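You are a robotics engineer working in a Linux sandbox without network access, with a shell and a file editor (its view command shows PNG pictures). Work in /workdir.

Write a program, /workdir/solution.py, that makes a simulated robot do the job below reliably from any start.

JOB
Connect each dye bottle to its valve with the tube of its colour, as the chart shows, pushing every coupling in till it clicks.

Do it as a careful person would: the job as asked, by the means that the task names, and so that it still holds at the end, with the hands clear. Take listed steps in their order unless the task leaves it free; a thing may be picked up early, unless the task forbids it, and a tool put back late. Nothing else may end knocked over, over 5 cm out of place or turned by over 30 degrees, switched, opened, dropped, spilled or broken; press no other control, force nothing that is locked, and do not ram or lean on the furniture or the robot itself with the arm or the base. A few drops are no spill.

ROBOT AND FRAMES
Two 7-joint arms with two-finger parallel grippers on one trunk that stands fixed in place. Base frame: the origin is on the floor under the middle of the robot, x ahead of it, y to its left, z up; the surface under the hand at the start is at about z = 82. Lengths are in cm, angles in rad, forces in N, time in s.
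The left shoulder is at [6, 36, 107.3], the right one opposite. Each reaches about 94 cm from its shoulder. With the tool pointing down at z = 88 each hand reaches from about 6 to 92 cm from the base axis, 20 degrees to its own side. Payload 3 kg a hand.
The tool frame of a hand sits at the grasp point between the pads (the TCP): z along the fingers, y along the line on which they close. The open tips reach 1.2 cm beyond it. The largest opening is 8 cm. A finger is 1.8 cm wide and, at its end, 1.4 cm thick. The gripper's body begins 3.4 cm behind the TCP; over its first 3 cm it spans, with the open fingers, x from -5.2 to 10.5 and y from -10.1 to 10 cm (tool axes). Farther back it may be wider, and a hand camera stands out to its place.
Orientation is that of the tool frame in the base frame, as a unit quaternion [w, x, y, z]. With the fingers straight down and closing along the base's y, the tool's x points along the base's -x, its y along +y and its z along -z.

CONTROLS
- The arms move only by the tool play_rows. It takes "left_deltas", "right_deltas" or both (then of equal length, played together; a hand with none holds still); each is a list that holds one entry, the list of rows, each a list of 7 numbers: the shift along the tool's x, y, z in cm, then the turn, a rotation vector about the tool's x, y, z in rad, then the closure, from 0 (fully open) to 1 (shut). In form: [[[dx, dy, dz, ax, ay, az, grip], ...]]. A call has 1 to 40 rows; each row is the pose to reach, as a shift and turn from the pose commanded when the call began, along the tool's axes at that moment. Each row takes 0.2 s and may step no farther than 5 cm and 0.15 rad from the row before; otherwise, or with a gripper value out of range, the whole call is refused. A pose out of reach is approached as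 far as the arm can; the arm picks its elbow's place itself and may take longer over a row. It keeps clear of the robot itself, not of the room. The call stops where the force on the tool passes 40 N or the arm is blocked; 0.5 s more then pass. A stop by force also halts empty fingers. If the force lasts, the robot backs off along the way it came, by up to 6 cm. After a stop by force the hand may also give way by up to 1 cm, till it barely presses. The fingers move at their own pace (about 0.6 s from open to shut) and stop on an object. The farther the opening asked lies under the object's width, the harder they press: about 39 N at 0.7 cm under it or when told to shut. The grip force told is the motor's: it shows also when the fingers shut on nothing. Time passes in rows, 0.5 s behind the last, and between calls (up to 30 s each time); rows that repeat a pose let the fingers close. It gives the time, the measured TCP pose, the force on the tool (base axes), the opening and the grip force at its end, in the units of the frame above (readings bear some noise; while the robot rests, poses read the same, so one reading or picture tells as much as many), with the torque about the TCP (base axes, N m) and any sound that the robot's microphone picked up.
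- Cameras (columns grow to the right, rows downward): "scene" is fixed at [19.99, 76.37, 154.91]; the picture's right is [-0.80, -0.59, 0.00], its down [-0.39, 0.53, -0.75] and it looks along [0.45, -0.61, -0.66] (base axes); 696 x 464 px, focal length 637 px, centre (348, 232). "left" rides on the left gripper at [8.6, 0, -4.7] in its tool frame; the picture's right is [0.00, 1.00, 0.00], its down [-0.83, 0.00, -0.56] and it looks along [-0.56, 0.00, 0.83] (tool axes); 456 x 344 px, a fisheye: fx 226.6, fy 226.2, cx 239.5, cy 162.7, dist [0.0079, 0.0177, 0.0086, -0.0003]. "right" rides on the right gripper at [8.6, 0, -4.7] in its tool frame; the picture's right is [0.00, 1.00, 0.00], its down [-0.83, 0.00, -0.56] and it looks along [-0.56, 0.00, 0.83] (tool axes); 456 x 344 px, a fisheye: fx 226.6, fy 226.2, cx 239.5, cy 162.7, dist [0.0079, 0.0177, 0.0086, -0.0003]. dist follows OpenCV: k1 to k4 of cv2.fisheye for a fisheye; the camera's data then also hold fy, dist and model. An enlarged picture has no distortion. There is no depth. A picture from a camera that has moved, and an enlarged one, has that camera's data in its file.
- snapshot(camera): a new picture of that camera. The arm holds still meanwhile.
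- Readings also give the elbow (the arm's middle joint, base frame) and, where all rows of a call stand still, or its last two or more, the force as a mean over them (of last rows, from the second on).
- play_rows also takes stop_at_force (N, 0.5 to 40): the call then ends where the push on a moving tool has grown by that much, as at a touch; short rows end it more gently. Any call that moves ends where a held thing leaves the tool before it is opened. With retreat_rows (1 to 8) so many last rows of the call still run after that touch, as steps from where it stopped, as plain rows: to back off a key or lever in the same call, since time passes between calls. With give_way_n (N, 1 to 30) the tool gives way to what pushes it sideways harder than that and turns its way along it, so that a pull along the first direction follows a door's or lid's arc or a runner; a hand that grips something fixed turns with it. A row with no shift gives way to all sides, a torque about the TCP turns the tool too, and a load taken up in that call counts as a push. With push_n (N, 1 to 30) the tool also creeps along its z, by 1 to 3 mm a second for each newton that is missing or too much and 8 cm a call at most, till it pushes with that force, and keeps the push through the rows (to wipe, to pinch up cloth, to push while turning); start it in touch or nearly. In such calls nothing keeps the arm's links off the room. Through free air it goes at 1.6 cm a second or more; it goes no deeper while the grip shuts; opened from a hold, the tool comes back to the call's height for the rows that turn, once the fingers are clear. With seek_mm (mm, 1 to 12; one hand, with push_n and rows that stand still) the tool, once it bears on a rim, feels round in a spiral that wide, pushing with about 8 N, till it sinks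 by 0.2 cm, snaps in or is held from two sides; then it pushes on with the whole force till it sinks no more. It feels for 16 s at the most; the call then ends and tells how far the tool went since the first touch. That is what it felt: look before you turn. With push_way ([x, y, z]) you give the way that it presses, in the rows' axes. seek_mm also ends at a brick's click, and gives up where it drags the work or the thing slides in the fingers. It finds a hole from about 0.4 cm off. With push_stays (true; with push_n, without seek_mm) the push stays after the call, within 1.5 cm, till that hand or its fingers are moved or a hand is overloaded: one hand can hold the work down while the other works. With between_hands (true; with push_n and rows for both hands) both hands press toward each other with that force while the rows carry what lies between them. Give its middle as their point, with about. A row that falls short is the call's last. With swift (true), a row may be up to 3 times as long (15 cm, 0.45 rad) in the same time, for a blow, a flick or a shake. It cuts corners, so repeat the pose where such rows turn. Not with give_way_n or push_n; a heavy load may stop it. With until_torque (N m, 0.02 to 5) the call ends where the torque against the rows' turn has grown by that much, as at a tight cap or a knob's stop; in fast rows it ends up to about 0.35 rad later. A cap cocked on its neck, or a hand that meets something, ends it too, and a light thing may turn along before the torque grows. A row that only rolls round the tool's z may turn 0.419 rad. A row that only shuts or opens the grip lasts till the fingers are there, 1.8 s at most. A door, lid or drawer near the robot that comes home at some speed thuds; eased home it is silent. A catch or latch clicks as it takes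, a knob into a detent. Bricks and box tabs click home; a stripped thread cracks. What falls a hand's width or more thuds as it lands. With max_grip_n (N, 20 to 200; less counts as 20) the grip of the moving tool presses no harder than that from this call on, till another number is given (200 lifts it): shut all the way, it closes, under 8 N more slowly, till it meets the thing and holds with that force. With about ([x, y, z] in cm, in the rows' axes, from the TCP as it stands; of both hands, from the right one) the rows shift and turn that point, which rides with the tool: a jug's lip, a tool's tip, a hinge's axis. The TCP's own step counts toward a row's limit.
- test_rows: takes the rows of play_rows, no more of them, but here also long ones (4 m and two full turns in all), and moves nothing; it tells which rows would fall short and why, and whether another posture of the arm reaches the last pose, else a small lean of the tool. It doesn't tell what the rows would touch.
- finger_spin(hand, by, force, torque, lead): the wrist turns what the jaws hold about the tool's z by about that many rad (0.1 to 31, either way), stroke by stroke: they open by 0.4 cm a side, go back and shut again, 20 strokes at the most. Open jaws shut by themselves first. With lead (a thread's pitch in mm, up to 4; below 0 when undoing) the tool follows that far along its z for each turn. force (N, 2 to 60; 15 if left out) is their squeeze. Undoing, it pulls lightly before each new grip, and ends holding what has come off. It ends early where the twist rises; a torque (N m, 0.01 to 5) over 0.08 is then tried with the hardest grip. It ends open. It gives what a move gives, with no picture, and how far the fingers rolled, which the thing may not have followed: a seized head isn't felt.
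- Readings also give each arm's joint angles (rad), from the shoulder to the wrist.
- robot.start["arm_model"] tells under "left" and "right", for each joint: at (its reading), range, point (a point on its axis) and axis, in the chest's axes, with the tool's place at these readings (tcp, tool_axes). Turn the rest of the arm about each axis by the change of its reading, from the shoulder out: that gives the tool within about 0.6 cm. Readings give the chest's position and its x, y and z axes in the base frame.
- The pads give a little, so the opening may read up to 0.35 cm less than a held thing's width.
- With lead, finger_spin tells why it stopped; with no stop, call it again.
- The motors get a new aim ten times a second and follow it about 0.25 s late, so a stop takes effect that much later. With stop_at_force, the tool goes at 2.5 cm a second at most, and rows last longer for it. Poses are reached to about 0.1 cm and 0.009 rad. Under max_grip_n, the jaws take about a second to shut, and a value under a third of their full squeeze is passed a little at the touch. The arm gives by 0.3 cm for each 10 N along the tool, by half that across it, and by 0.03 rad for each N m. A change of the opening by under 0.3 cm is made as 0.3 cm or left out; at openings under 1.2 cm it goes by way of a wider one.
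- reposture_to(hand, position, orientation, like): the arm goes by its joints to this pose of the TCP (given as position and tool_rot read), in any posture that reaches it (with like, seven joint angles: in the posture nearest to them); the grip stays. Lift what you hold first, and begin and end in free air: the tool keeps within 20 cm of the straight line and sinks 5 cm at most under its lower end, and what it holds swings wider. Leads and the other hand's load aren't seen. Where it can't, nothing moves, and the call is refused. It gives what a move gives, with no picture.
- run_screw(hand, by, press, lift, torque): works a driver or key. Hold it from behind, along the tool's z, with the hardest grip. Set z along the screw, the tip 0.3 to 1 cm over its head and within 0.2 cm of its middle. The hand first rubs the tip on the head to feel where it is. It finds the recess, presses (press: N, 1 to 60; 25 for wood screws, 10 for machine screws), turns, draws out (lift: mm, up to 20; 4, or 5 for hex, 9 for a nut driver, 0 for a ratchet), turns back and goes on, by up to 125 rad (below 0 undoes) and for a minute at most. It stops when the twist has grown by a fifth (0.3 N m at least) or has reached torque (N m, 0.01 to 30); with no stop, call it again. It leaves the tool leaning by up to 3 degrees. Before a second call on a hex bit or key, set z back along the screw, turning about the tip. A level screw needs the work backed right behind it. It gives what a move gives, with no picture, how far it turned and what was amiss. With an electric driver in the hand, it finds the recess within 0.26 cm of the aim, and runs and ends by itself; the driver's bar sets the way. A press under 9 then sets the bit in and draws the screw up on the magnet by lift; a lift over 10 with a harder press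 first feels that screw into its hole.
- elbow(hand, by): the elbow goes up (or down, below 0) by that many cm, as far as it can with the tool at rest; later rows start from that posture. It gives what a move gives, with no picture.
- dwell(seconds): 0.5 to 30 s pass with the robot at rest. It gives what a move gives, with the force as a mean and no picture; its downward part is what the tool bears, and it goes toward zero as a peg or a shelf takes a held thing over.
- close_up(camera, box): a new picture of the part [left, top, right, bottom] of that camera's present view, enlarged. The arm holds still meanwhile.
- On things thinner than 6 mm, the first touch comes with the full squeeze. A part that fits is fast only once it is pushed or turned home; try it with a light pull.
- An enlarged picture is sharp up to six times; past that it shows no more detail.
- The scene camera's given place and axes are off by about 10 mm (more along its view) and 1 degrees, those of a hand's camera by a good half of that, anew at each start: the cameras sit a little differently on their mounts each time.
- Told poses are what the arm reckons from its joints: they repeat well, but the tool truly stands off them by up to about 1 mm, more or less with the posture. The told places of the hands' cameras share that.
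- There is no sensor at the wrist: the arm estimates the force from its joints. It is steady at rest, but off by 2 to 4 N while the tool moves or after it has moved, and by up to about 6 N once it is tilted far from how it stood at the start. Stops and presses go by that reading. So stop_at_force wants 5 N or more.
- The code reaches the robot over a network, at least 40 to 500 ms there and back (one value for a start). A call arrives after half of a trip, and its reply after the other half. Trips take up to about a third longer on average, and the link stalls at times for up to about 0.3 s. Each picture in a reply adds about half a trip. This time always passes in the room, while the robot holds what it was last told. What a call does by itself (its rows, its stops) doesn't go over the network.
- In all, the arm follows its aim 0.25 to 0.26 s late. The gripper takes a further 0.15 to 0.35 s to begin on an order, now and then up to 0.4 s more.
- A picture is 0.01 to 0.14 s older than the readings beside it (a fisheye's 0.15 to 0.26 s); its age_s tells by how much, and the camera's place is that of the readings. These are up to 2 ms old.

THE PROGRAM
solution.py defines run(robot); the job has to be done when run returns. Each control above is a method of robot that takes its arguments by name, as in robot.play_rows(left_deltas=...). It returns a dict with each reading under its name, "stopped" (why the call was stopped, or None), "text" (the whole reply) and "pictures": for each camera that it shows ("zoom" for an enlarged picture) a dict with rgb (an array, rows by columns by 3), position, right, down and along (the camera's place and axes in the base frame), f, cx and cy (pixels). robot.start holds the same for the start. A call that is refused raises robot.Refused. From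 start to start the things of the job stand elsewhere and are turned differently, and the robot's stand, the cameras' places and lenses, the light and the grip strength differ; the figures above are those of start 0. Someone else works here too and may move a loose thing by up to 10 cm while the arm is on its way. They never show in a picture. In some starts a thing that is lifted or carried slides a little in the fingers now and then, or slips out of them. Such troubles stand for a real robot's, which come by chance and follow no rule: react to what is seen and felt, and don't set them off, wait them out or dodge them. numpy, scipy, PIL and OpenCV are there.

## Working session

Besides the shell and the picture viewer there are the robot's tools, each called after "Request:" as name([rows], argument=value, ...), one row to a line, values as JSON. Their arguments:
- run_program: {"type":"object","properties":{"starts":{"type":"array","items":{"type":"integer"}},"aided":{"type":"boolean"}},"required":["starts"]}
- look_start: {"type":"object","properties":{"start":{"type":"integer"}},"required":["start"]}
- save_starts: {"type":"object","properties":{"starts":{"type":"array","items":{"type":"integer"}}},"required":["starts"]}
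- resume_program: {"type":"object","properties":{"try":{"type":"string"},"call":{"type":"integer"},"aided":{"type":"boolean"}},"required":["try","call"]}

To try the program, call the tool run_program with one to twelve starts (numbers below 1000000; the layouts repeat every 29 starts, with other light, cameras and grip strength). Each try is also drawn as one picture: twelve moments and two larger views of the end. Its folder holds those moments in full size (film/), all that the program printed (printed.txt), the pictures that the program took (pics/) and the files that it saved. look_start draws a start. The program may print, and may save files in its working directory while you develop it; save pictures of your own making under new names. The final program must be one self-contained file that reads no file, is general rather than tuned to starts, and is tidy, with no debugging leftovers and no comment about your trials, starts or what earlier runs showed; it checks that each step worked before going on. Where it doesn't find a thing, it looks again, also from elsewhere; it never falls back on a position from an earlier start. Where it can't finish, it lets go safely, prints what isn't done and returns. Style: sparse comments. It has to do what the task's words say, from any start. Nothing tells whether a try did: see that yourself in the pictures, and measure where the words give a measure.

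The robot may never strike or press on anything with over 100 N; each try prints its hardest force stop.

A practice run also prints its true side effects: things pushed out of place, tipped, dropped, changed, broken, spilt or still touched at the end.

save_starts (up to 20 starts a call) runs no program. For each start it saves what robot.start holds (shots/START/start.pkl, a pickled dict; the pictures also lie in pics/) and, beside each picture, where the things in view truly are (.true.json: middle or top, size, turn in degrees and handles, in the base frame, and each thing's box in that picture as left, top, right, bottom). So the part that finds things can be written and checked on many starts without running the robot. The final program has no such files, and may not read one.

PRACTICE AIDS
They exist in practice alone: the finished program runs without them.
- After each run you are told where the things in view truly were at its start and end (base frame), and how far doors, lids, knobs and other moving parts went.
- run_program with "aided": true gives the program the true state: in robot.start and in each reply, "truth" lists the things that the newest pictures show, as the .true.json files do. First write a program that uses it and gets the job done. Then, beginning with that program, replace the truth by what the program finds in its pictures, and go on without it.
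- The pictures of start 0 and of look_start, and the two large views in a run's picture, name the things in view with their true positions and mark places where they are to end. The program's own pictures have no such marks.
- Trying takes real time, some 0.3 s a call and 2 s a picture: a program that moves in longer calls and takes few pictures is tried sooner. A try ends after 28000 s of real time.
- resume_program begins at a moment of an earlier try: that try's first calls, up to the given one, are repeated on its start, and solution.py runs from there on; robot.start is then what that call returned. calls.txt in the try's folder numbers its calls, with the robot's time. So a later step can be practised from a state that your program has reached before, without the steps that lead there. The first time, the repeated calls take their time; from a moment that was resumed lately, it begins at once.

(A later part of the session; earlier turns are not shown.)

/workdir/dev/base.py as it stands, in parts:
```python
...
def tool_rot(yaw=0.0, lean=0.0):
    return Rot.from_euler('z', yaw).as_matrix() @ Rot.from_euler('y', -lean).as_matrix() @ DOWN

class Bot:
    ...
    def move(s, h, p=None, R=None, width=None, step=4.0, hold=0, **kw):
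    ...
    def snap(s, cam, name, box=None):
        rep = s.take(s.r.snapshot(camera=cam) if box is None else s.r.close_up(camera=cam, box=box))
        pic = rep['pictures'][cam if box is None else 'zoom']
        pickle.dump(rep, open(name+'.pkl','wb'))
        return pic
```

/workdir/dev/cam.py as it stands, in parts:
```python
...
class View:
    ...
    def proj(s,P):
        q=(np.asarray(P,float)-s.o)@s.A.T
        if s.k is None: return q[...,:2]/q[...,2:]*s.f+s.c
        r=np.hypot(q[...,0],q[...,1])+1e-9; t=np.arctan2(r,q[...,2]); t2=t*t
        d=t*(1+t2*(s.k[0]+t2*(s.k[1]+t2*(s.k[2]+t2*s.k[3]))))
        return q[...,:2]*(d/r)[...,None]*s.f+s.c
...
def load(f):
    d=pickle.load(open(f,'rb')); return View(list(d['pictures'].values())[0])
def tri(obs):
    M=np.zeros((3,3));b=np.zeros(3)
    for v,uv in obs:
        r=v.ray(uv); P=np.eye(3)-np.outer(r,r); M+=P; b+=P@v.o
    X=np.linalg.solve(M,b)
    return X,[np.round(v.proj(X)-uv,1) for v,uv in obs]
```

View /workdir/pics/m.png

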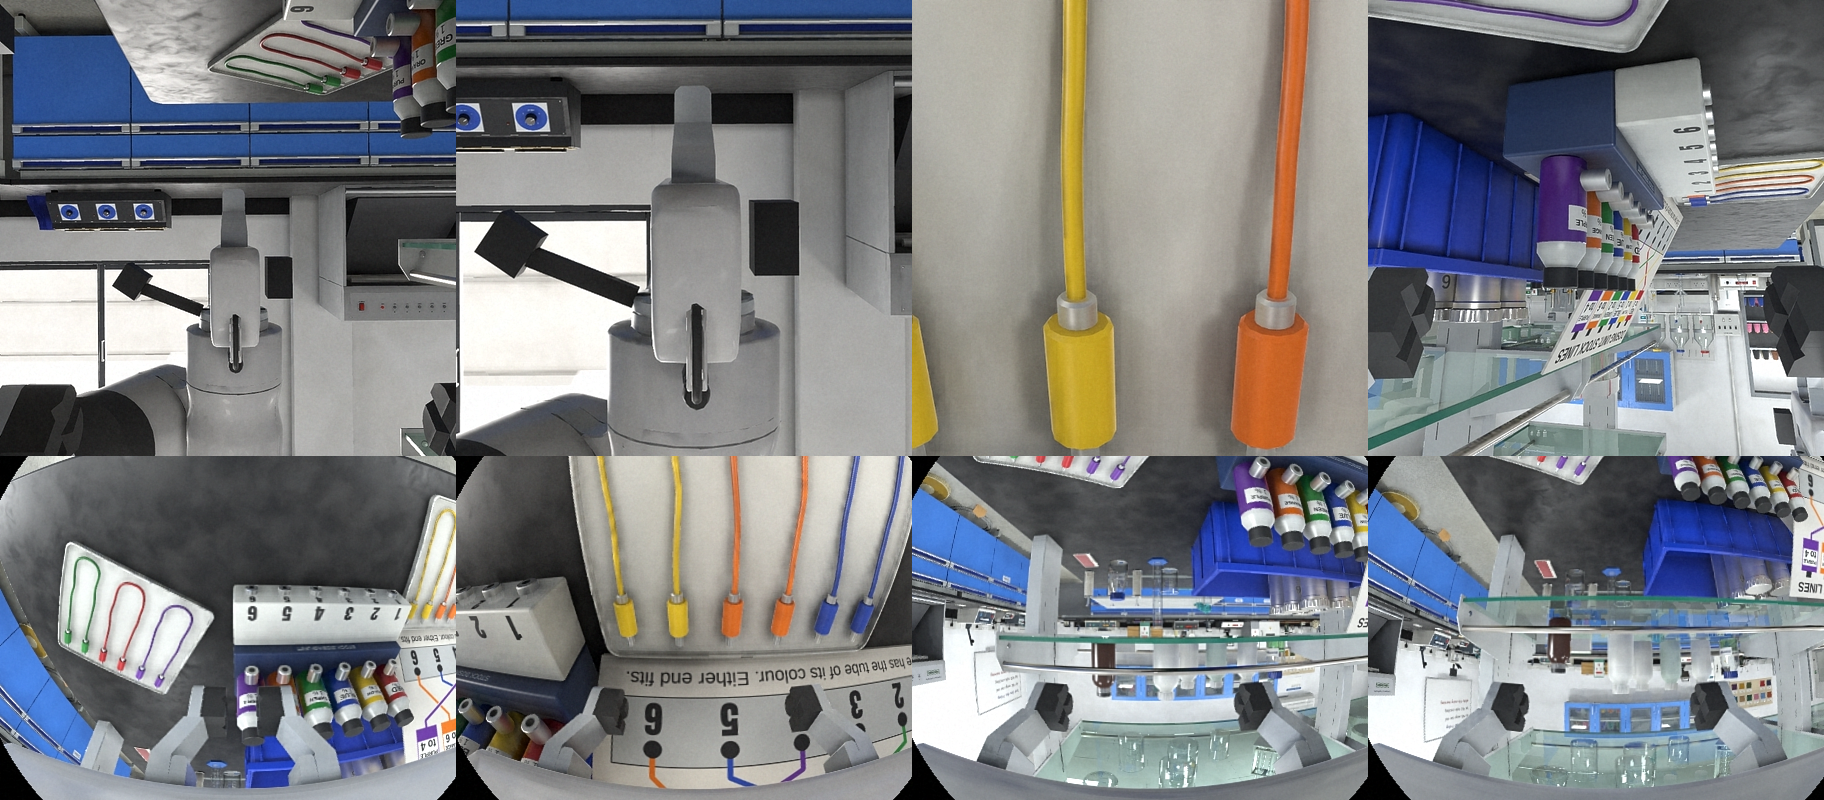

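```bash
cd /workdir; cat > /tmp/t.py <<'EOF'
import sys; sys.path.insert(0,'dev')
from cam import *
np.set_printoptions(precision=2,suppress=True)
D='runs/005_start0/'
def plane(v,o,a,b,A,B,res,grid=1):
    s=np.arange(A[0],A[1],res)[None,:,None]; t=np.arange(B[1],B[0],-res)[:,None,None]
    uv=v.proj(np.array(o)+s*np.array(a)+t*np.array(b)).astype(np.float32)
    im=cv2.remap(v.rgb,uv[...,0],uv[...,1],cv2.INTER_CUBIC)[...,::-1].copy()
    for x in np.arange(np.ceil(A[0]),A[1],grid):
        u=int((x-A[0])/res); cv2.line(im,(u,0),(u,8),(0,0,255)); cv2.putText(im,'%g'%x,(u-8,20),0,.35,(0,0,255))
        for y in np.arange(np.ceil(B[0]),B[1],grid): cv2.circle(im,(u,int((B[1]-y)/res)),1,(0,0,255),-1)
    for y in np.arange(np.ceil(B[0]),B[1],grid):
        u=int((B[1]-y)/res); cv2.putText(im,'%g'%y,(0,u+4),0,.35,(0,0,255))
    return im
a=plane(load(D+'u0z.pkl'),[0,-8.4,0],[1,0,0],[0,0,1],(56,78),(80,102),1/30)
b=plane(load(D+'h1z.pkl'),[55,-10,105],[1,0,0],[0,0,1],(-13,9),(-4,18),1/30)
c=plane(load(D+'c0.pkl'),[0,0,83.2],[0,-1,0],[1,0,0],(-30,-21),(58,69),1/60)
cv2.imwrite('pics/m.png',np.hstack([a[:660],b[:660],c[:660]]))
g0,g1=load(D+'g0.pkl'),load(D+'g1.pkl')
print('glass',tri([(g0,np.array([239.,181])),(g1,np.array([239.,142]))]))
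print('rail',tri([(g0,np.array([239.,212])),(g1,np.array([239.,164]))]))
EOF
python3 /tmp/t.py
```

```text
glass (array([ 86.66, -20.05, 108.23]), [array([0.8, 0. ]), array([-0.7, -0. ])])
rail (array([ 84.27, -20.02, 112.78]), [array([0.8, 0. ]), array([-0.8, -0. ])])
```

View /workdir/pics/m.png

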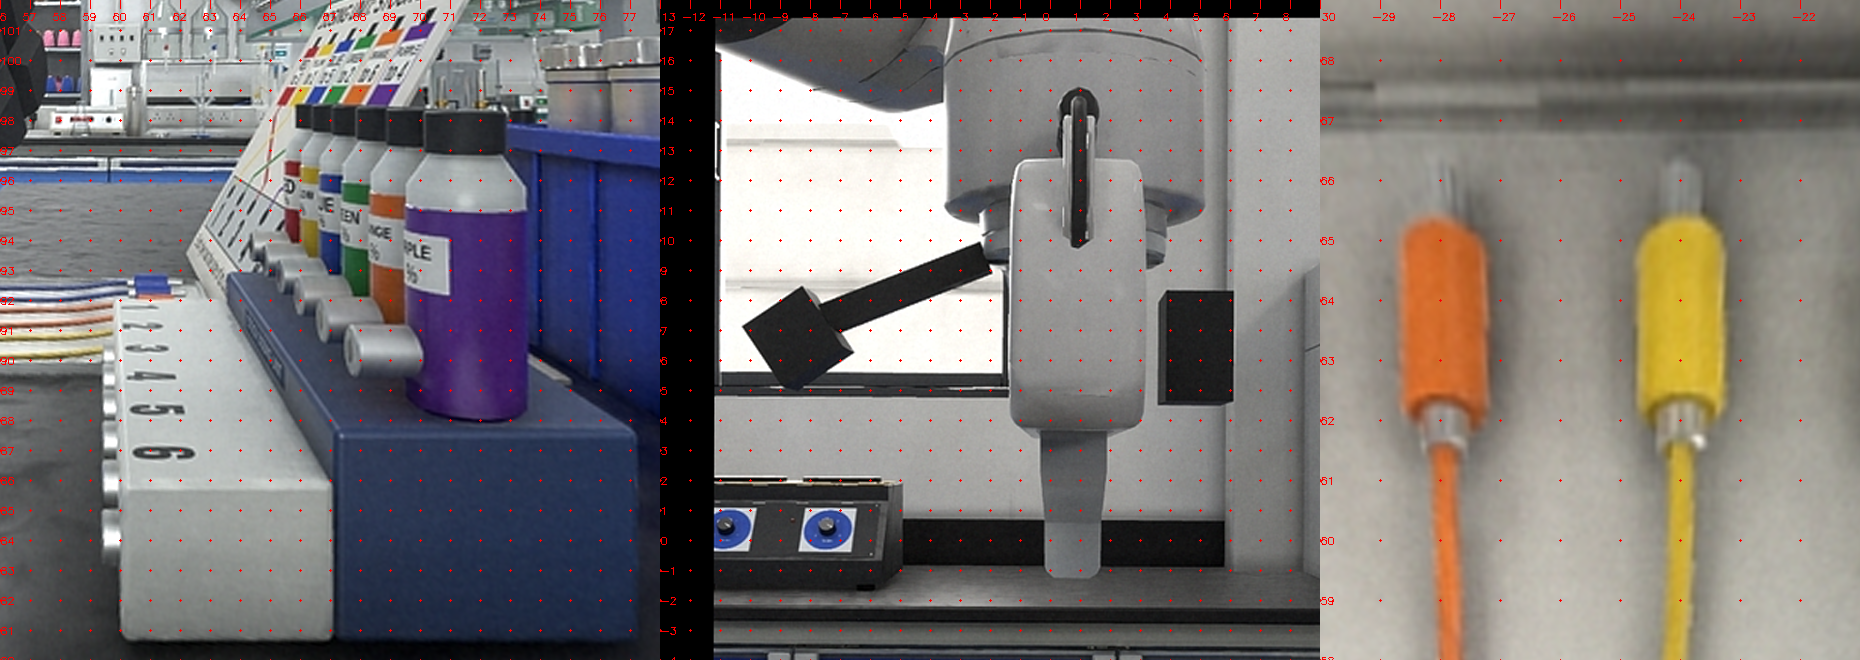

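```bash
cd /workdir; cat > dev/e3.py <<'EOF'
def run(robot):
    b=Bot(robot)
    T=[t for t in robot.start['truth'] if t['name']=='blue coupling']
    t=min(T,key=lambda t:t['centre'][1]); yaw=np.radians(t['yaw']+90)
    Rz=Rot.from_euler('z',yaw).as_matrix()
    U=np.array(t['centre'])+Rz@np.array([-4.45,-33.4,1.15])
    print('U',U,yaw)
    W=lambda p:U+Rz@np.array(p,float)
    b.move('right',[45,-36,112],tool_rot(0,0.3),hold=2); b.snap('right','tray_right')
    b.move('left',[45,36,112],tool_rot(0,0.3),hold=2); b.snap('left','tray_left')
    b.move('left',W([-4,33,22]),tool_rot(0,0.5),hold=2); b.snap('left','chart')
    b.move('left',[40,42,112],tool_rot(0,0.3),hold=0)
    for h,s in (('right',-1),('left',1)):
        b.move(h,[42,3*s,112],tool_rot(0,0.3),hold=2); b.snap(h,h+'_ov')
        for i,(p,y,l) in enumerate([((-6,0,14),0,0.35),((-7,6,11),-0.6,0.35),((-7,-6,11),0.6,0.35),((-6,0,6),0,0.35),((-2,0,17),0,0.0),((-8,0,12),0,0.75)]):
            b.move(h,W(p),tool_rot(yaw+y,l),hold=2); b.snap(h,f'{h}_{i}')
        b.move(h,W((-10,0,14)),tool_rot(0,0),width=0,hold=5); b.snap(h,f'{h}_shut')
        b.move(h,[40,42*s,112],tool_rot(0,0.3),width=8)
EOF
cat dev/base.py dev/e3.py > solution.py
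```

```text
(no output)
```

Request:
run_program(starts=[0,2,13,18,27,24], aided=true)

```text
start 0: the program ran to its end; ended at 52 s after 41 calls; force stops 0; side effects: none; picture: runs/006_start0/film.png
truly, at the start (base frame, cm): red tube middle [65.5, -28.7, 82.8]; red coupling middle [75.4, -32.5, 83.2], turned -122.0 degrees; red coupling middle [73.4, -35.9, 83.2], turned -122.0 degrees; yellow tube middle [53.1, 21.4, 82.8]; yellow coupling middle [63.6, 23.5, 83.2], turned -90.0 degrees; yellow coupling middle [63.6, 19.5, 83.2], turned -90.0 degrees; blue tube middle [53.1, 37.5, 82.8]; blue coupling middle [63.6, 39.5, 83.2], turned -90.0 degrees; blue coupling middle [63.6, 35.5, 83.2], turned -90.0 degrees; green tube middle [61.3, -35.5, 82.8]; green coupling middle [71.3, -39.3, 83.2], turned -122.0 degrees; green coupling middle [69.2, -42.7, 83.2], turned -122.0 degrees; orange tube middle [53.1, 29.4, 82.8]; orange coupling middle [63.6, 31.5, 83.2], turned -90.0 degrees; orange coupling middle [63.6, 27.5, 83.2], turned -90.0 degrees; purple tube middle [69.6, -21.9, 82.8]
truly, at the end (base frame, cm): red tube middle [65.5, -28.7, 82.8]; red coupling middle [75.4, -32.5, 83.2], turned -122.0 degrees; red coupling middle [73.4, -35.9, 83.2], turned -122.0 degrees; yellow tube middle [53.1, 21.4, 82.8]; yellow coupling middle [63.6, 23.5, 83.2], turned -90.0 degrees; yellow coupling middle [63.6, 19.5, 83.2], turned -90.0 degrees; blue tube middle [53.1, 37.5, 82.8]; blue coupling middle [63.6, 39.5, 83.2], turned -90.0 degrees; blue coupling middle [63.6, 35.5, 83.2], turned -90.0 degrees; green tube middle [61.3, -35.5, 82.8]; green coupling middle [71.3, -39.3, 83.2], turned -122.0 degrees; green coupling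 middle [69.2, -42.7, 83.2], turned -122.0 degrees; orange tube middle [53.1, 29.4, 82.8]; orange coupling middle [63.6, 31.5, 83.2], turned -90.0 degrees; orange coupling middle [63.6, 27.5, 83.2], turned -90.0 degrees; purple tube middle [69.6, -21.9, 82.8]
U [59.15  2.1  84.35] 0.0
move right [ 45 -36 112] -> [45.01, -36.0, 112.03] F [1.5, 0.2, -1.0] w 7.99 stop None t 2.4
move left [ 45  36 112] -> [44.97, 36.01, 111.98] F [-0.1, -0.9, -0.1] w 7.99 stop None t 4.1
move left [ 55.15  35.1  106.35] -> [55.2, 35.13, 106.39] F [-0.7, -1.3, 1.0] w 7.99 stop None t 5.8
move left [ 40  42 112] -> [39.93, 41.89, 111.88] F [-0.1, -0.6, -0.8] w 7.99 stop None t 7.5
move right [ 42  -3 112] -> [41.95, -3.04, 111.9] F [0.3, 0.2, -1.5] w 7.99 stop None t 10.3
move right [53.15  2.1  98.35] -> [53.22, 2.09, 98.32] F [-0.7, -0.9, -0.3] w 7.99 stop None t 12.4
move right [52.15  8.1  95.35] -> [52.21, 8.12, 95.31] F [0.4, -0.4, -0.5] w 7.99 stop None t 14.6
move right [52.15 -3.9  95.35] -> [52.14, -3.96, 95.44] F [0.9, 1.5, -0.8] w 7.99 stop None t 17.7
move right [53.15  2.1  90.35] -> [53.12, 2.14, 90.33] F [0.4, 0.1, -0.2] w 7.99 stop None t 19.8
move right [ 57.15   2.1  101.35] -> [57.18, 2.06, 101.29] F [0.6, -0.5, -0.7] w 7.99 stop None t 21.5
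move right [51.15  2.1  96.35] -> [51.12, 2.15, 96.38] F [2.6, 1.2, -1.1] w 7.99 stop None t 23.8
move right [49.15  2.1  98.35] -> [49.2, 2.1, 98.36] F [0.6, 0.2, -1.2] w 0.0 stop None t 26.7
move right [ 40 -42 112] -> [39.99, -42.01, 111.92] F [0.3, 1.0, 0.7] w 7.99 stop None t 29.9
move left [ 42   3 112] -> [42.17, 2.98, 112.02] F [0.8, -0.5, -0.1] w 7.99 stop None t 32.9
move left [53.15  2.1  98.35] -> [53.12, 2.11, 98.34] F [0.4, -1.7, 0.4] w 7.99 stop None t 35.0
move left [52.15  8.1  95.35] -> [52.22, 8.17, 95.29] F [0.7, -1.9, 0.6] w 7.99 stop None t 37.1
move left [52.15 -3.9  95.35] -> [52.09, -3.91, 95.35] F [-0.8, 0.3, -1.1] w 7.99 stop None t 40.2
move left [53.15  2.1  90.35] -> [53.12, 2.04, 90.33] F [-0.9, -1.4, -0.2] w 7.99 stop None t 42.3
move left [ 57.15   2.1  101.35] -> [57.15, 2.16, 101.41] F [-1.2, -0.5, -1.9] w 7.99 stop None t 44.0
move left [51.15  2.1  96.35] -> [51.19, 2.11, 96.33] F [-0.3, -0.7, 1.0] w 7.99 stop None t 46.4
move left [49.15  2.1  98.35] -> [49.16, 2.08, 98.37] F [-0.1, 0.1, -1.4] w 0.0 stop None t 49.3
move left [ 40  42 112] -> [39.95, 42.03, 111.92] F [-1.0, -0.8, 1.5] w 7.99 stop None t 52.4

start 2: the program ran to its end; ended at 56 s after 41 calls; force stops 0; side effects: none; picture: runs/006_start2/film.png
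truly, at the start (base frame, cm): red tube middle [61.1, -38.6, 82.8]; red coupling middle [71.5, -36.0, 83.2], turned -87.0 degrees; red coupling middle [71.6, -40.0, 83.2], turned -87.0 degrees; yellow tube middle [56.5, 11.9, 82.8]; yellow coupling middle [67.1, 13.2, 83.2], turned -94.0 degrees; yellow coupling middle [66.8, 9.2, 83.2], turned -94.0 degrees; blue tube middle [57.5, 27.9, 82.8]; blue coupling middle [68.1, 29.2, 83.2], turned -94.0 degrees; blue coupling middle [67.9, 25.2, 83.2], turned -94.0 degrees; green tube middle [61.5, -46.6, 82.8]; green coupling middle [71.8, -44.0, 83.2], turned -87.0 degrees; green coupling middle [72.0, -48.0, 83.2], turned -87.0 degrees; orange tube middle [57.0, 19.9, 82.8]; orange coupling middle [67.6, 21.2, 83.2], turned -94.0 degrees; orange coupling middle [67.3, 17.2, 83.2], turned -94.0 degrees; purple tube middle [60.7, -30.6, 82.8]
truly, at the end (base frame, cm): red tube middle [61.1, -38.6, 82.8]; red coupling middle [71.5, -36.0, 83.2], turned -87.0 degrees; red coupling middle [71.6, -40.0, 83.2], turned -87.0 degrees; yellow tube middle [56.5, 11.9, 82.8]; yellow coupling middle [67.1, 13.2, 83.2], turned -94.0 degrees; yellow coupling middle [66.8, 9.2, 83.2], turned -94.0 degrees; blue tube middle [57.5, 27.9, 82.8]; blue coupling middle [68.1, 29.2, 83.2], turned -94.0 degrees; blue coupling middle [67.9, 25.2, 83.2], turned -94.0 degrees; green tube middle [61.5, -46.6, 82.8]; green coupling middle [71.8, -44.0, 83.2], turned -87.0 degrees; green coupling middle [72.0, -48.0, 83.2], turned -87.0 degrees; orange tube middle [57.0, 19.9, 82.8]; orange coupling middle [67.6, 21.2, 83.2], turned -94.0 degrees; orange coupling middle [67.3, 17.2, 83.2], turned -94.0 degrees; purple tube middle [60.7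, -30.6, 82.8]
U [61.13097375 -7.80822297 84.35      ] -0.06981317007977318
move right [ 45 -36 112] -> [44.97, -35.96, 111.97] F [0.6, 1.1, -2.1] w 8.0 stop None t 1.6
move left [ 45  36 112] -> [44.94, 36.06, 112.01] F [-1.3, -1.0, -1.1] w 8.0 stop None t 3.6
move left [ 59.44  25.39 106.35] -> [59.52, 25.4, 106.28] F [-1.0, -1.0, -0.3] w 8.0 stop None t 5.8
move left [ 40  42 112] -> [39.97, 41.93, 112.11] F [0.6, -1.1, -1.5] w 8.0 stop None t 8.1
move right [ 42  -3 112] -> [42.04, -3.0, 112.07] F [-0.7, -0.4, -1.3] w 8.0 stop None t 10.9
move right [55.15 -7.39 98.35] -> [55.17, -7.46, 98.33] F [-1.0, -0.8, -0.6] w 8.0 stop None t 13.1
move right [54.57 -1.33 95.35] -> [54.57, -1.33, 95.36] F [0.6, -1.6, 0.7] w 8.0 stop None t 15.3
move right [ 53.73 -13.31  95.35] -> [53.69, -13.31, 95.34] F [-0.9, 1.5, -1.6] w 8.0 stop None t 18.6
move right [55.15 -7.39 90.35] -> [55.26, -7.38, 90.39] F [1.1, 0.3, -1.8] w 8.0 stop None t 20.8
move right [ 59.14  -7.67 101.35] -> [59.17, -7.67, 101.35] F [0.6, -1.5, -2.9] w 8.0 stop None t 22.6
move right [53.15 -7.25 96.35] -> [53.16, -7.25, 96.34] F [-1.1, 1.4, -0.3] w 8.0 stop None t 25.0
move right [51.16 -7.11 98.35] -> [51.16, -7.15, 98.35] F [1.0, -0.3, -0.8] w 0.0 stop None t 28.1
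move right [ 40 -42 112] -> [40.08, -42.05, 112.08] F [0.3, -0.4, -2.4] w 7.97 stop None t 31.7
move left [ 42   3 112] -> [41.94, 3.0, 112.12] F [-1.7, 1.6, -1.7] w 8.0 stop None t 34.7
move left [55.15 -7.39 98.35] -> [55.15, -7.44, 98.29] F [-0.8, -0.8, -0.6] w 8.0 stop None t 37.1
move left [54.57 -1.33 95.35] -> [54.53, -1.32, 95.42] F [-0.3, -0.2, -0.5] w 8.0 stop None t 39.3
move left [ 53.73 -13.31  95.35] -> [53.66, -13.31, 95.26] F [-0.8, 0.7, 0.6] w 8.0 stop None t 42.6
move left [55.15 -7.39 90.35] -> [55.21, -7.45, 90.32] F [0.0, 0.2, 0.6] w 8.0 stop None t 44.8
move left [ 59.14  -7.67 101.35] -> [59.08, -7.63, 101.42] F [1.7, 0.0, -0.5] w 8.0 stop None t 46.6
move left [53.15 -7.25 96.35] -> [53.17, -7.31, 96.32] F [-0.2, 0.4, 0.0] w 8.0 stop None t 49.0
move left [51.16 -7.11 98.35] -> [51.2, -7.11, 98.31] F [0.0, 0.3, -1.3] w 0.0 stop None t 52.1
move left [ 40  42 112] -> [39.93, 41.95, 112.2] F [-1.6, -2.7, -1.2] w 8.0 stop None t 55.7

start 13: the program ran to its end; ended at 54 s after 41 calls; force stops 0; side effects: none; picture: runs/006_start13/film.png
truly, at the start (base frame, cm): red tube middle [45.7, -21.1, 82.8]; red coupling middle [56.1, -18.8, 83.2], turned -89.0 degrees; red coupling middle [56.2, -22.8, 83.2], turned -89.0 degrees; yellow tube middle [41.9, 31.0, 82.8]; yellow coupling middle [52.5, 32.6, 83.2], turned -93.0 degrees; yellow coupling middle [52.3, 28.6, 83.2], turned -93.0 degrees; blue tube middle [42.7, 47.0, 82.8]; blue coupling middle [53.3, 48.5, 83.2], turned -93.0 degrees; blue coupling middle [53.1, 44.5, 83.2], turned -93.0 degrees; green tube middle [45.8, -29.0, 82.8]; green coupling middle [56.3, -26.8, 83.2], turned -89.0 degrees; green coupling middle [56.3, -30.8, 83.2], turned -89.0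 degrees; orange tube middle [42.3, 39.0, 82.8]; orange coupling middle [52.9, 40.5, 83.2], turned -93.0 degrees; orange coupling middle [52.7, 36.6, 83.2], turned -93.0 degrees; purple tube middle [45.5, -13.1, 82.8]
truly, at the end (base frame, cm): red tube middle [45.7, -21.1, 82.8]; red coupling middle [56.1, -18.8, 83.2], turned -89.0 degrees; red coupling middle [56.2, -22.8, 83.2], turned -89.0 degrees; yellow tube middle [41.9, 31.0, 82.8]; yellow coupling middle [52.5, 32.6, 83.2], turned -93.0 degrees; yellow coupling middle [52.3, 28.6, 83.2], turned -93.0 degrees; blue tube middle [42.7, 47.0, 82.8]; blue coupling middle [53.3, 48.5, 83.2], turned -93.0 degrees; blue coupling middle [53.1, 44.5, 83.2], turned -93.0 degrees; green tube middle [45.8, -29.0, 82.8]; green coupling middle [56.3, -26.8, 83.2], turned -89.0 degrees; green coupling middle [56.3, -30.8, 83.2], turned -89.0 degrees; orange tube middle [42.3, 39.0, 82.8]; orange coupling middle [52.9, 40.5, 83.2], turned -93.0 degrees; orange coupling middle [52.7, 36.6, 83.2], turned -93.0 degrees; purple tube middle [45.5, -13.1, 82.8]
U [46.90807763 11.37866854 84.35      ] -0.05235987755982989
move right [ 45 -36 112] -> [45.0, -35.95, 111.98] F [0.9, 0.4, 0.7] w 8.0 stop None t 2.6
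move left [ 45  36 112] -> [44.96, 36.04, 112.01] F [0.5, 0.0, -0.1] w 8.0 stop None t 4.4
move left [ 44.64  44.54 106.35] -> [44.62, 44.41, 106.32] F [1.2, 0.9, -1.6] w 8.0 stop None t 6.2
move left [ 40  42 112] -> [40.03, 42.11, 111.91] F [1.1, 1.3, -0.3] w 8.0 stop None t 7.4
move right [ 42  -3 112] -> [42.06, -2.99, 111.98] F [-1.3, -0.3, 1.0] w 8.0 stop None t 10.2
move right [40.92 11.69 98.35] -> [41.01, 11.65, 98.21] F [0.2, 0.3, 0.4] w 8.0 stop None t 12.6
move right [40.23 17.74 95.35] -> [40.22, 17.77, 95.44] F [1.5, 0.1, 2.2] w 8.0 stop None t 14.8
move right [39.6   5.75 95.35] -> [39.62, 5.71, 95.33] F [0.9, 0.0, 0.5] w 8.0 stop None t 18.0
move right [40.92 11.69 90.35] -> [40.85, 11.66, 90.37] F [1.7, -0.5, -0.2] w 8.0 stop None t 20.2
move right [ 44.91  11.48 101.35] -> [44.96, 11.53, 101.28] F [0.6, 1.1, 0.2] w 8.0 stop None t 22.0
move right [38.92 11.8  96.35] -> [38.95, 11.88, 96.39] F [0.7, -1.0, 0.5] w 8.0 stop None t 24.4
move right [36.92 11.9  98.35] -> [36.93, 11.92, 98.3] F [0.0, 2.1, 0.3] w 0.0 stop None t 27.4
move right [ 40 -42 112] -> [40.06, -42.08, 112.03] F [0.7, 2.1, -0.8] w 7.96 stop None t 31.0
move left [ 42   3 112] -> [41.95, 3.0, 111.92] F [1.0, 1.7, -0.5] w 8.0 stop None t 34.0
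move left [40.92 11.69 98.35] -> [40.93, 11.77, 98.34] F [0.0, -0.1, 0.8] w 8.0 stop None t 36.1
move left [40.23 17.74 95.35] -> [40.21, 17.73, 95.34] F [2.0, 1.3, -0.5] w 8.0 stop None t 38.3
move left [39.6   5.75 95.35] -> [39.62, 5.76, 95.39] F [2.5, 1.1, 0.2] w 8.0 stop None t 41.5
move left [40.92 11.69 90.35] -> [41.01, 11.71, 90.37] F [-0.2, 1.2, 0.6] w 8.0 stop None t 43.7
move left [ 44.91  11.48 101.35] -> [44.8, 11.48, 101.32] F [1.0, 1.1, -0.6] w 8.0 stop None t 45.6
move left [38.92 11.8  96.35] -> [38.91, 11.82, 96.36] F [1.3, 0.0, 0.3] w 8.0 stop None t 48.0
move left [36.92 11.9  98.35] -> [36.96, 11.89, 98.4] F [1.8, 0.8, 0.0] w 0.0 stop None t 51.0
move left [ 40  42 112] -> [39.81, 42.03, 111.93] F [1.4, -0.3, -0.7] w 7.98 stop None t 53.6

start 18: the program ran to its end; ended at 69 s after 41 calls; force stops 0; side effects: none; picture: runs/006_start18/film.png
truly, at the start (base frame, cm): red tube middle [75.6, -48.6, 82.8]; red coupling middle [85.3, -44.2, 83.2], turned -77.0 degrees; red coupling middle [86.2, -48.1, 83.2], turned -77.0 degrees; yellow tube middle [62.5, 6.6, 82.8]; yellow coupling middle [73.0, 8.5, 83.2], turned -91.0 degrees; yellow coupling middle [72.9, 4.5, 83.2], turned -91.0 degrees; blue tube middle [62.7, 22.6, 82.8]; blue coupling middle [73.2, 24.5, 83.2], turned -91.0 degrees; blue coupling middle [73.1, 20.5, 83.2], turned -91.0 degrees; green tube middle [77.4, -56.4, 82.8]; green coupling middle [87.2, -52.0, 83.2], turned -77.0 degrees; green coupling middle [88.1, -55.9, 83.2], turned -77.0 degrees; orange tube middle [62.6, 14.6, 82.8]; orange coupling middle [73.1, 16.5, 83.2], turned -91.0 degrees; orange coupling middle [73.0, 12.5, 83.2], turned -91.0 degrees; purple tube middle [73.8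, -40.9, 82.8]
truly, at the end (base frame, cm): red tube middle [75.6, -48.6, 82.8]; red coupling middle [85.3, -44.2, 83.2], turned -77.0 degrees; red coupling middle [86.2, -48.1, 83.2], turned -77.0 degrees; yellow tube middle [62.5, 6.6, 82.8]; yellow coupling middle [73.0, 8.5, 83.2], turned -91.0 degrees; yellow coupling middle [72.9, 4.5, 83.2], turned -91.0 degrees; blue tube middle [62.7, 22.6, 82.8]; blue coupling middle [73.2, 24.5, 83.2], turned -91.0 degrees; blue coupling middle [73.1, 20.5, 83.2], turned -91.0 degrees; green tube middle [77.4, -56.4, 82.8]; green coupling middle [87.2, -52.0, 83.2], turned -77.0 degrees; green coupling middle [88.1, -55.9, 83.2], turned -77.0 degrees; orange tube middle [62.6, 14.6, 82.8]; orange coupling middle [73.1, 16.5, 83.2], turned -91.0 degrees; orange coupling middle [73.0, 12.5, 83.2], turned -91.0 degrees; purple tube middle [73.8, -40.9, 82.8]
U [ 68.06776738 -12.81724981  84.35      ] -0.017453292519943295
move right [ 45 -36 112] -> [44.98, -35.96, 111.95] F [0.1, -2.1, 1.3] w 7.99 stop None t 1.9
move left [ 45  36 112] -> [45.02, 35.99, 111.99] F [-1.2, 0.6, -0.2] w 7.99 stop None t 4.8
move left [ 64.64  20.25 106.35] -> [64.62, 20.22, 106.4] F [-2.3, 2.6, -2.0] w 7.99 stop None t 8.1
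move left [ 40  42 112] -> [40.01, 41.98, 111.9] F [-0.7, 1.0, -1.4] w 7.99 stop None t 11.3
move right [ 42  -3 112] -> [41.85, -3.0, 112.01] F [0.4, 0.9, 0.5] w 7.99 stop None t 14.3
move right [ 62.07 -12.71  98.35] -> [62.15, -12.69, 98.31] F [2.7, -0.8, 2.3] w 7.99 stop None t 17.6
move right [61.17 -6.7  95.35] -> [61.18, -6.7, 95.4] F [0.3, 0.1, 0.4] w 7.99 stop None t 20.3
move right [ 60.96 -18.69  95.35] -> [60.96, -18.67, 95.3] F [0.0, -0.2, 1.1] w 7.99 stop None t 24.2
move right [ 62.07 -12.71  90.35] -> [62.09, -12.78, 90.26] F [1.2, -1.6, 0.8] w 7.99 stop None t 27.0
move right [ 66.07 -12.78 101.35] -> [66.02, -12.81, 101.4] F [0.6, -1.9, 1.0] w 7.99 stop None t 29.3
move right [ 60.07 -12.68  96.35] -> [60.11, -12.61, 96.3] F [-0.1, -0.3, 0.3] w 7.99 stop None t 32.3
move right [ 58.07 -12.64  98.35] -> [58.08, -12.62, 98.4] F [0.6, -2.2, 0.7] w 0.0 stop None t 35.8
move right [ 40 -42 112] -> [39.95, -42.01, 111.93] F [1.1, 0.7, -0.4] w 7.99 stop None t 39.2
move left [ 42   3 112] -> [41.88, 2.96, 112.11] F [-2.1, 1.9, 0.3] w 7.99 stop None t 42.5
move left [ 62.07 -12.71  98.35] -> [62.04, -12.73, 98.3] F [-1.5, 3.1, -1.0] w 7.99 stop None t 46.0
move left [61.17 -6.7  95.35] -> [61.15, -6.71, 95.4] F [-0.8, 0.2, -0.6] w 7.99 stop None t 48.7
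move left [ 60.96 -18.69  95.35] -> [61.03, -18.74, 95.26] F [-0.7, 2.0, -1.6] w 7.99 stop None t 52.4
move left [ 62.07 -12.71  90.35] -> [62.04, -12.73, 90.35] F [-1.1, 1.0, -1.9] w 7.99 stop None t 55.2
move left [ 66.07 -12.78 101.35] -> [66.16, -12.82, 101.32] F [0.2, -0.6, -1.2] w 7.99 stop None t 57.7
move left [ 60.07 -12.68  96.35] -> [60.08, -12.65, 96.4] F [-3.0, 5.3, -0.2] w 7.99 stop None t 60.5
move left [ 58.07 -12.64  98.35] -> [58.05, -12.65, 98.29] F [-0.5, -0.4, -1.5] w 0.0 stop None t 64.2
move left [ 40  42 112] -> [39.95, 41.98, 112.04] F [-1.5, 1.7, -0.4] w 7.96 stop None t 68.5

start 27: the program ran to its end; ended at 62 s after 41 calls; force stops 0; side effects: none; picture: runs/006_start27/film.png
truly, at the start (base frame, cm): red tube middle [71.5, -33.9, 82.8]; red coupling middle [82.0, -32.1, 83.2], turned -92.0 degrees; red coupling middle [81.9, -36.1, 83.2], turned -92.0 degrees; yellow tube middle [61.6, 17.4, 82.8]; yellow coupling middle [72.1, 19.2, 83.2], turned -91.0 degrees; yellow coupling middle [72.0, 15.2, 83.2], turned -91.0 degrees; blue tube middle [61.9, 33.5, 82.8]; blue coupling middle [72.4, 35.2, 83.2], turned -91.0 degrees; blue coupling middle [72.4, 31.2, 83.2], turned -91.0 degrees; green tube middle [71.2, -41.9, 82.8]; green coupling middle [81.8, -40.1, 83.2], turned -92.0 degrees; green coupling middle [81.7, -44.1, 83.2], turned -92.0 degrees; orange tube middle [61.8, 25.4, 82.8]; orange coupling middle [72.3, 27.2, 83.2], turned -91.0 degrees; orange coupling middle [72.2, 23.2, 83.2], turned -91.0 degrees; purple tube middle [71.7, -25.9, 82.8]
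truly, at the end (base frame, cm): red tube middle [71.5, -33.9, 82.8]; red coupling middle [82.0, -32.1, 83.2], turned -92.0 degrees; red coupling middle [81.9, -36.1, 83.2], turned -92.0 degrees; yellow tube middle [61.6, 17.4, 82.8]; yellow coupling middle [72.1, 19.2, 83.2], turned -91.0 degrees; yellow coupling middle [72.0, 15.2, 83.2], turned -91.0 degrees; blue tube middle [61.9, 33.5, 82.8]; blue coupling middle [72.4, 35.2, 83.2], turned -91.0 degrees; blue coupling middle [72.4, 31.2, 83.2], turned -91.0 degrees; green tube middle [71.2, -41.9, 82.8]; green coupling middle [81.8, -40.1, 83.2], turned -92.0 degrees; green coupling middle [81.7, -44.1, 83.2], turned -92.0 degrees; orange tube middle [61.8, 25.4, 82.8]; orange coupling middle [72.3, 27.2, 83.2], turned -91.0 degrees; orange coupling middle [72.2, 23.2, 83.2], turned -91.0 degrees; purple tube middle [71.7, -25.9, 82.8]
U [67.36776738 -2.11724981 84.35      ] -0.017453292519943295
move right [ 45 -36 112] -> [45.0, -35.93, 112.02] F [0.8, 1.3, -1.7] w 8.0 stop None t 2.3
move left [ 45  36 112] -> [44.98, 35.97, 112.04] F [0.2, -0.7, 0.9] w 8.0 stop None t 4.5
move left [ 63.94  30.95 106.35] -> [64.01, 30.85, 106.31] F [-0.9, -0.2, -0.7] w 8.0 stop None t 7.2
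move left [ 40  42 112] -> [39.96, 42.06, 112.04] F [1.2, 0.1, -0.8] w 8.0 stop None t 9.9
move right [ 42  -3 112] -> [41.95, -3.04, 112.15] F [0.0, 1.4, -1.6] w 8.0 stop None t 12.8
move right [61.37 -2.01 98.35] -> [61.47, -2.06, 98.34] F [-1.3, 0.7, -2.6] w 8.0 stop None t 15.5
move right [60.47  4.   95.35] -> [60.43, 3.99, 95.36] F [-0.1, 0.0, 0.4] w 8.0 stop None t 17.9
move right [60.26 -7.99 95.35] -> [60.31, -7.95, 95.4] F [-0.8, 1.6, 0.0] w 8.0 stop None t 21.4
move right [61.37 -2.01 90.35] -> [61.36, -2.05, 90.31] F [-0.1, 0.2, -0.4] w 8.0 stop None t 23.9
move right [ 65.37  -2.08 101.35] -> [65.33, -2.12, 101.36] F [-1.5, 0.0, 0.6] w 8.0 stop None t 25.9
move right [59.37 -1.98 96.35] -> [59.48, -1.95, 96.34] F [0.9, 0.9, -1.5] w 8.0 stop None t 28.7
move right [57.37 -1.94 98.35] -> [57.38, -1.99, 98.34] F [1.1, 0.4, -1.2] w 0.0 stop None t 32.0
move right [ 40 -42 112] -> [39.81, -41.91, 112.06] F [-0.9, 2.9, -1.2] w 7.96 stop None t 35.4
move left [ 42   3 112] -> [41.96, 3.0, 111.94] F [-0.3, -0.1, 0.8] w 8.0 stop None t 38.6
move left [61.37 -2.01 98.35] -> [61.4, -2.1, 98.25] F [0.8, 0.8, 1.8] w 8.0 stop None t 41.4
move left [60.47  4.   95.35] -> [60.47, 4.09, 95.49] F [0.5, -1.1, 0.6] w 8.0 stop None t 43.9
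move left [60.26 -7.99 95.35] -> [60.24, -8.03, 95.27] F [0.7, 1.6, 0.0] w 8.0 stop None t 47.4
move left [61.37 -2.01 90.35] -> [61.41, -2.02, 90.37] F [-0.4, -1.2, 1.9] w 8.0 stop None t 49.8
move left [ 65.37  -2.08 101.35] -> [65.31, -2.01, 101.29] F [-0.1, -0.4, -0.3] w 8.0 stop None t 51.9
move left [59.37 -1.98 96.35] -> [59.37, -1.99, 96.48] F [0.8, 0.4, 0.3] w 8.0 stop None t 54.5
move left [57.37 -1.94 98.35] -> [57.43, -1.99, 98.27] F [0.8, -0.4, 0.4] w 0.0 stop None t 57.8
move left [ 40  42 112] -> [39.87, 41.95, 112.2] F [0.6, -1.9, 0.6] w 7.96 stop None t 61.5

start 24: the program ran to its end; ended at 52 s after 41 calls; force stops 0; side effects: none; picture: runs/006_start24/film.png
truly, at the start (base frame, cm): red tube middle [55.7, -35.4, 82.8]; red coupling middle [66.2, -33.6, 83.2], turned -91.0 degrees; red coupling middle [66.1, -37.6, 83.2], turned -91.0 degrees; yellow tube middle [47.0, 12.7, 82.8]; yellow coupling middle [57.5, 14.6, 83.2], turned -91.0 degrees; yellow coupling middle [57.4, 10.6, 83.2], turned -91.0 degrees; blue tube middle [47.1, 28.7, 82.8]; blue coupling middle [57.7, 30.6, 83.2], turned -91.0 degrees; blue coupling middle [57.6, 26.6, 83.2], turned -91.0 degrees; green tube middle [55.5, -43.4, 82.8]; green coupling middle [66.1, -41.6, 83.2], turned -91.0 degrees; green coupling middle [66.0, -45.6, 83.2], turned -91.0 degrees; orange tube middle [47.1, 20.7, 82.8]; orange coupling middle [57.6, 22.6, 83.2], turned -91.0 degrees; orange coupling middle [57.5, 18.6, 83.2], turned -91.0 degrees; purple tube middle [55.9, -27.5, 82.8]
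truly, at the end (base frame, cm): red tube middle [55.7, -35.4, 82.8]; red coupling middle [66.2, -33.6, 83.2], turned -91.0 degrees; red coupling middle [66.1, -37.6, 83.2], turned -91.0 degrees; yellow tube middle [47.0, 12.7, 82.8]; yellow coupling middle [57.5, 14.6, 83.2], turned -91.0 degrees; yellow coupling middle [57.4, 10.6, 83.2], turned -91.0 degrees; blue tube middle [47.1, 28.7, 82.8]; blue coupling middle [57.7, 30.6, 83.2], turned -91.0 degrees; blue coupling middle [57.6, 26.6, 83.2], turned -91.0 degrees; green tube middle [55.5, -43.4, 82.8]; green coupling middle [66.1, -41.6, 83.2], turned -91.0 degrees; green coupling middle [66.0, -45.6, 83.2], turned -91.0 degrees; orange tube middle [47.1, 20.7, 82.8]; orange coupling middle [57.6, 22.6, 83.2], turned -91.0 degrees; orange coupling middle [57.5, 18.6, 83.2], turned -91.0 degrees; purple tube middle [55.9, -27.5, 82.8]
U [52.56776738 -6.71724981 84.35      ] -0.017453292519943295
move right [ 45 -36 112] -> [44.97, -35.95, 111.95] F [1.0, 0.9, -0.2] w 8.0 stop None t 1.8
move left [ 45  36 112] -> [45.03, 36.0, 112.04] F [-1.0, 0.5, 0.4] w 8.0 stop None t 3.7
move left [ 49.14  26.35 106.35] -> [49.09, 26.33, 106.32] F [-2.3, -1.6, -1.2] w 8.0 stop None t 5.5
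move left [ 40  42 112] -> [40.01, 41.98, 112.0] F [-1.4, -1.7, -1.0] w 8.0 stop None t 7.2
move right [ 42  -3 112] -> [42.1, -3.06, 112.09] F [0.0, -0.9, -0.7] w 8.0 stop None t 10.0
move right [46.57 -6.61 98.35] -> [46.55, -6.63, 98.3] F [0.0, -0.2, 0.2] w 8.0 stop None t 11.9
move right [45.67 -0.6  95.35] -> [45.72, -0.65, 95.34] F [-0.4, -1.0, 0.1] w 8.0 stop None t 14.0
move right [ 45.46 -12.59  95.35] -> [45.42, -12.52, 95.32] F [-0.9, 0.9, -0.3] w 8.0 stop None t 17.3
move right [46.57 -6.61 90.35] -> [46.65, -6.69, 90.32] F [0.4, -0.3, -0.2] w 8.0 stop None t 19.4
move right [ 50.57  -6.68 101.35] -> [50.6, -6.63, 101.37] F [0.0, 0.4, -0.6] w 8.0 stop None t 21.2
move right [44.57 -6.58 96.35] -> [44.57, -6.55, 96.32] F [0.8, -0.3, -0.3] w 8.0 stop None t 23.5
move right [42.57 -6.54 98.35] -> [42.6, -6.62, 98.35] F [-0.1, -0.2, -1.0] w 0.0 stop None t 26.4
move right [ 40 -42 112] -> [39.79, -41.98, 111.99] F [1.0, 1.4, -0.5] w 7.97 stop None t 29.1
move left [ 42   3 112] -> [42.06, 3.02, 112.09] F [-1.8, -0.8, 0.2] w 8.0 stop None t 32.1
move left [46.57 -6.61 98.35] -> [46.54, -6.66, 98.34] F [-1.6, -0.6, -0.6] w 8.0 stop None t 34.2
move left [45.67 -0.6  95.35] -> [45.68, -0.59, 95.4] F [-1.4, -0.8, -0.2] w 8.0 stop None t 36.3
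move left [ 45.46 -12.59  95.35] -> [45.36, -12.59, 95.28] F [-0.4, 0.3, -0.9] w 8.0 stop None t 39.4
move left [46.57 -6.61 90.35] -> [46.53, -6.65, 90.39] F [-1.8, -1.8, 0.3] w 8.0 stop None t 41.6
move left [ 50.57  -6.68 101.35] -> [50.6, -6.68, 101.36] F [-2.0, -0.9, -2.0] w 8.0 stop None t 43.3
move left [44.57 -6.58 96.35] -> [44.66, -6.6, 96.33] F [-2.5, 0.1, 0.4] w 8.0 stop None t 45.6
move left [42.57 -6.54 98.35] -> [42.56, -6.52, 98.37] F [0.5, 0.4, -0.1] w 0.0 stop None t 48.5
move left [ 40  42 112] -> [39.97, 41.98, 112.02] F [-1.2, -2.3, -1.6] w 8.0 stop None t 51.8
```

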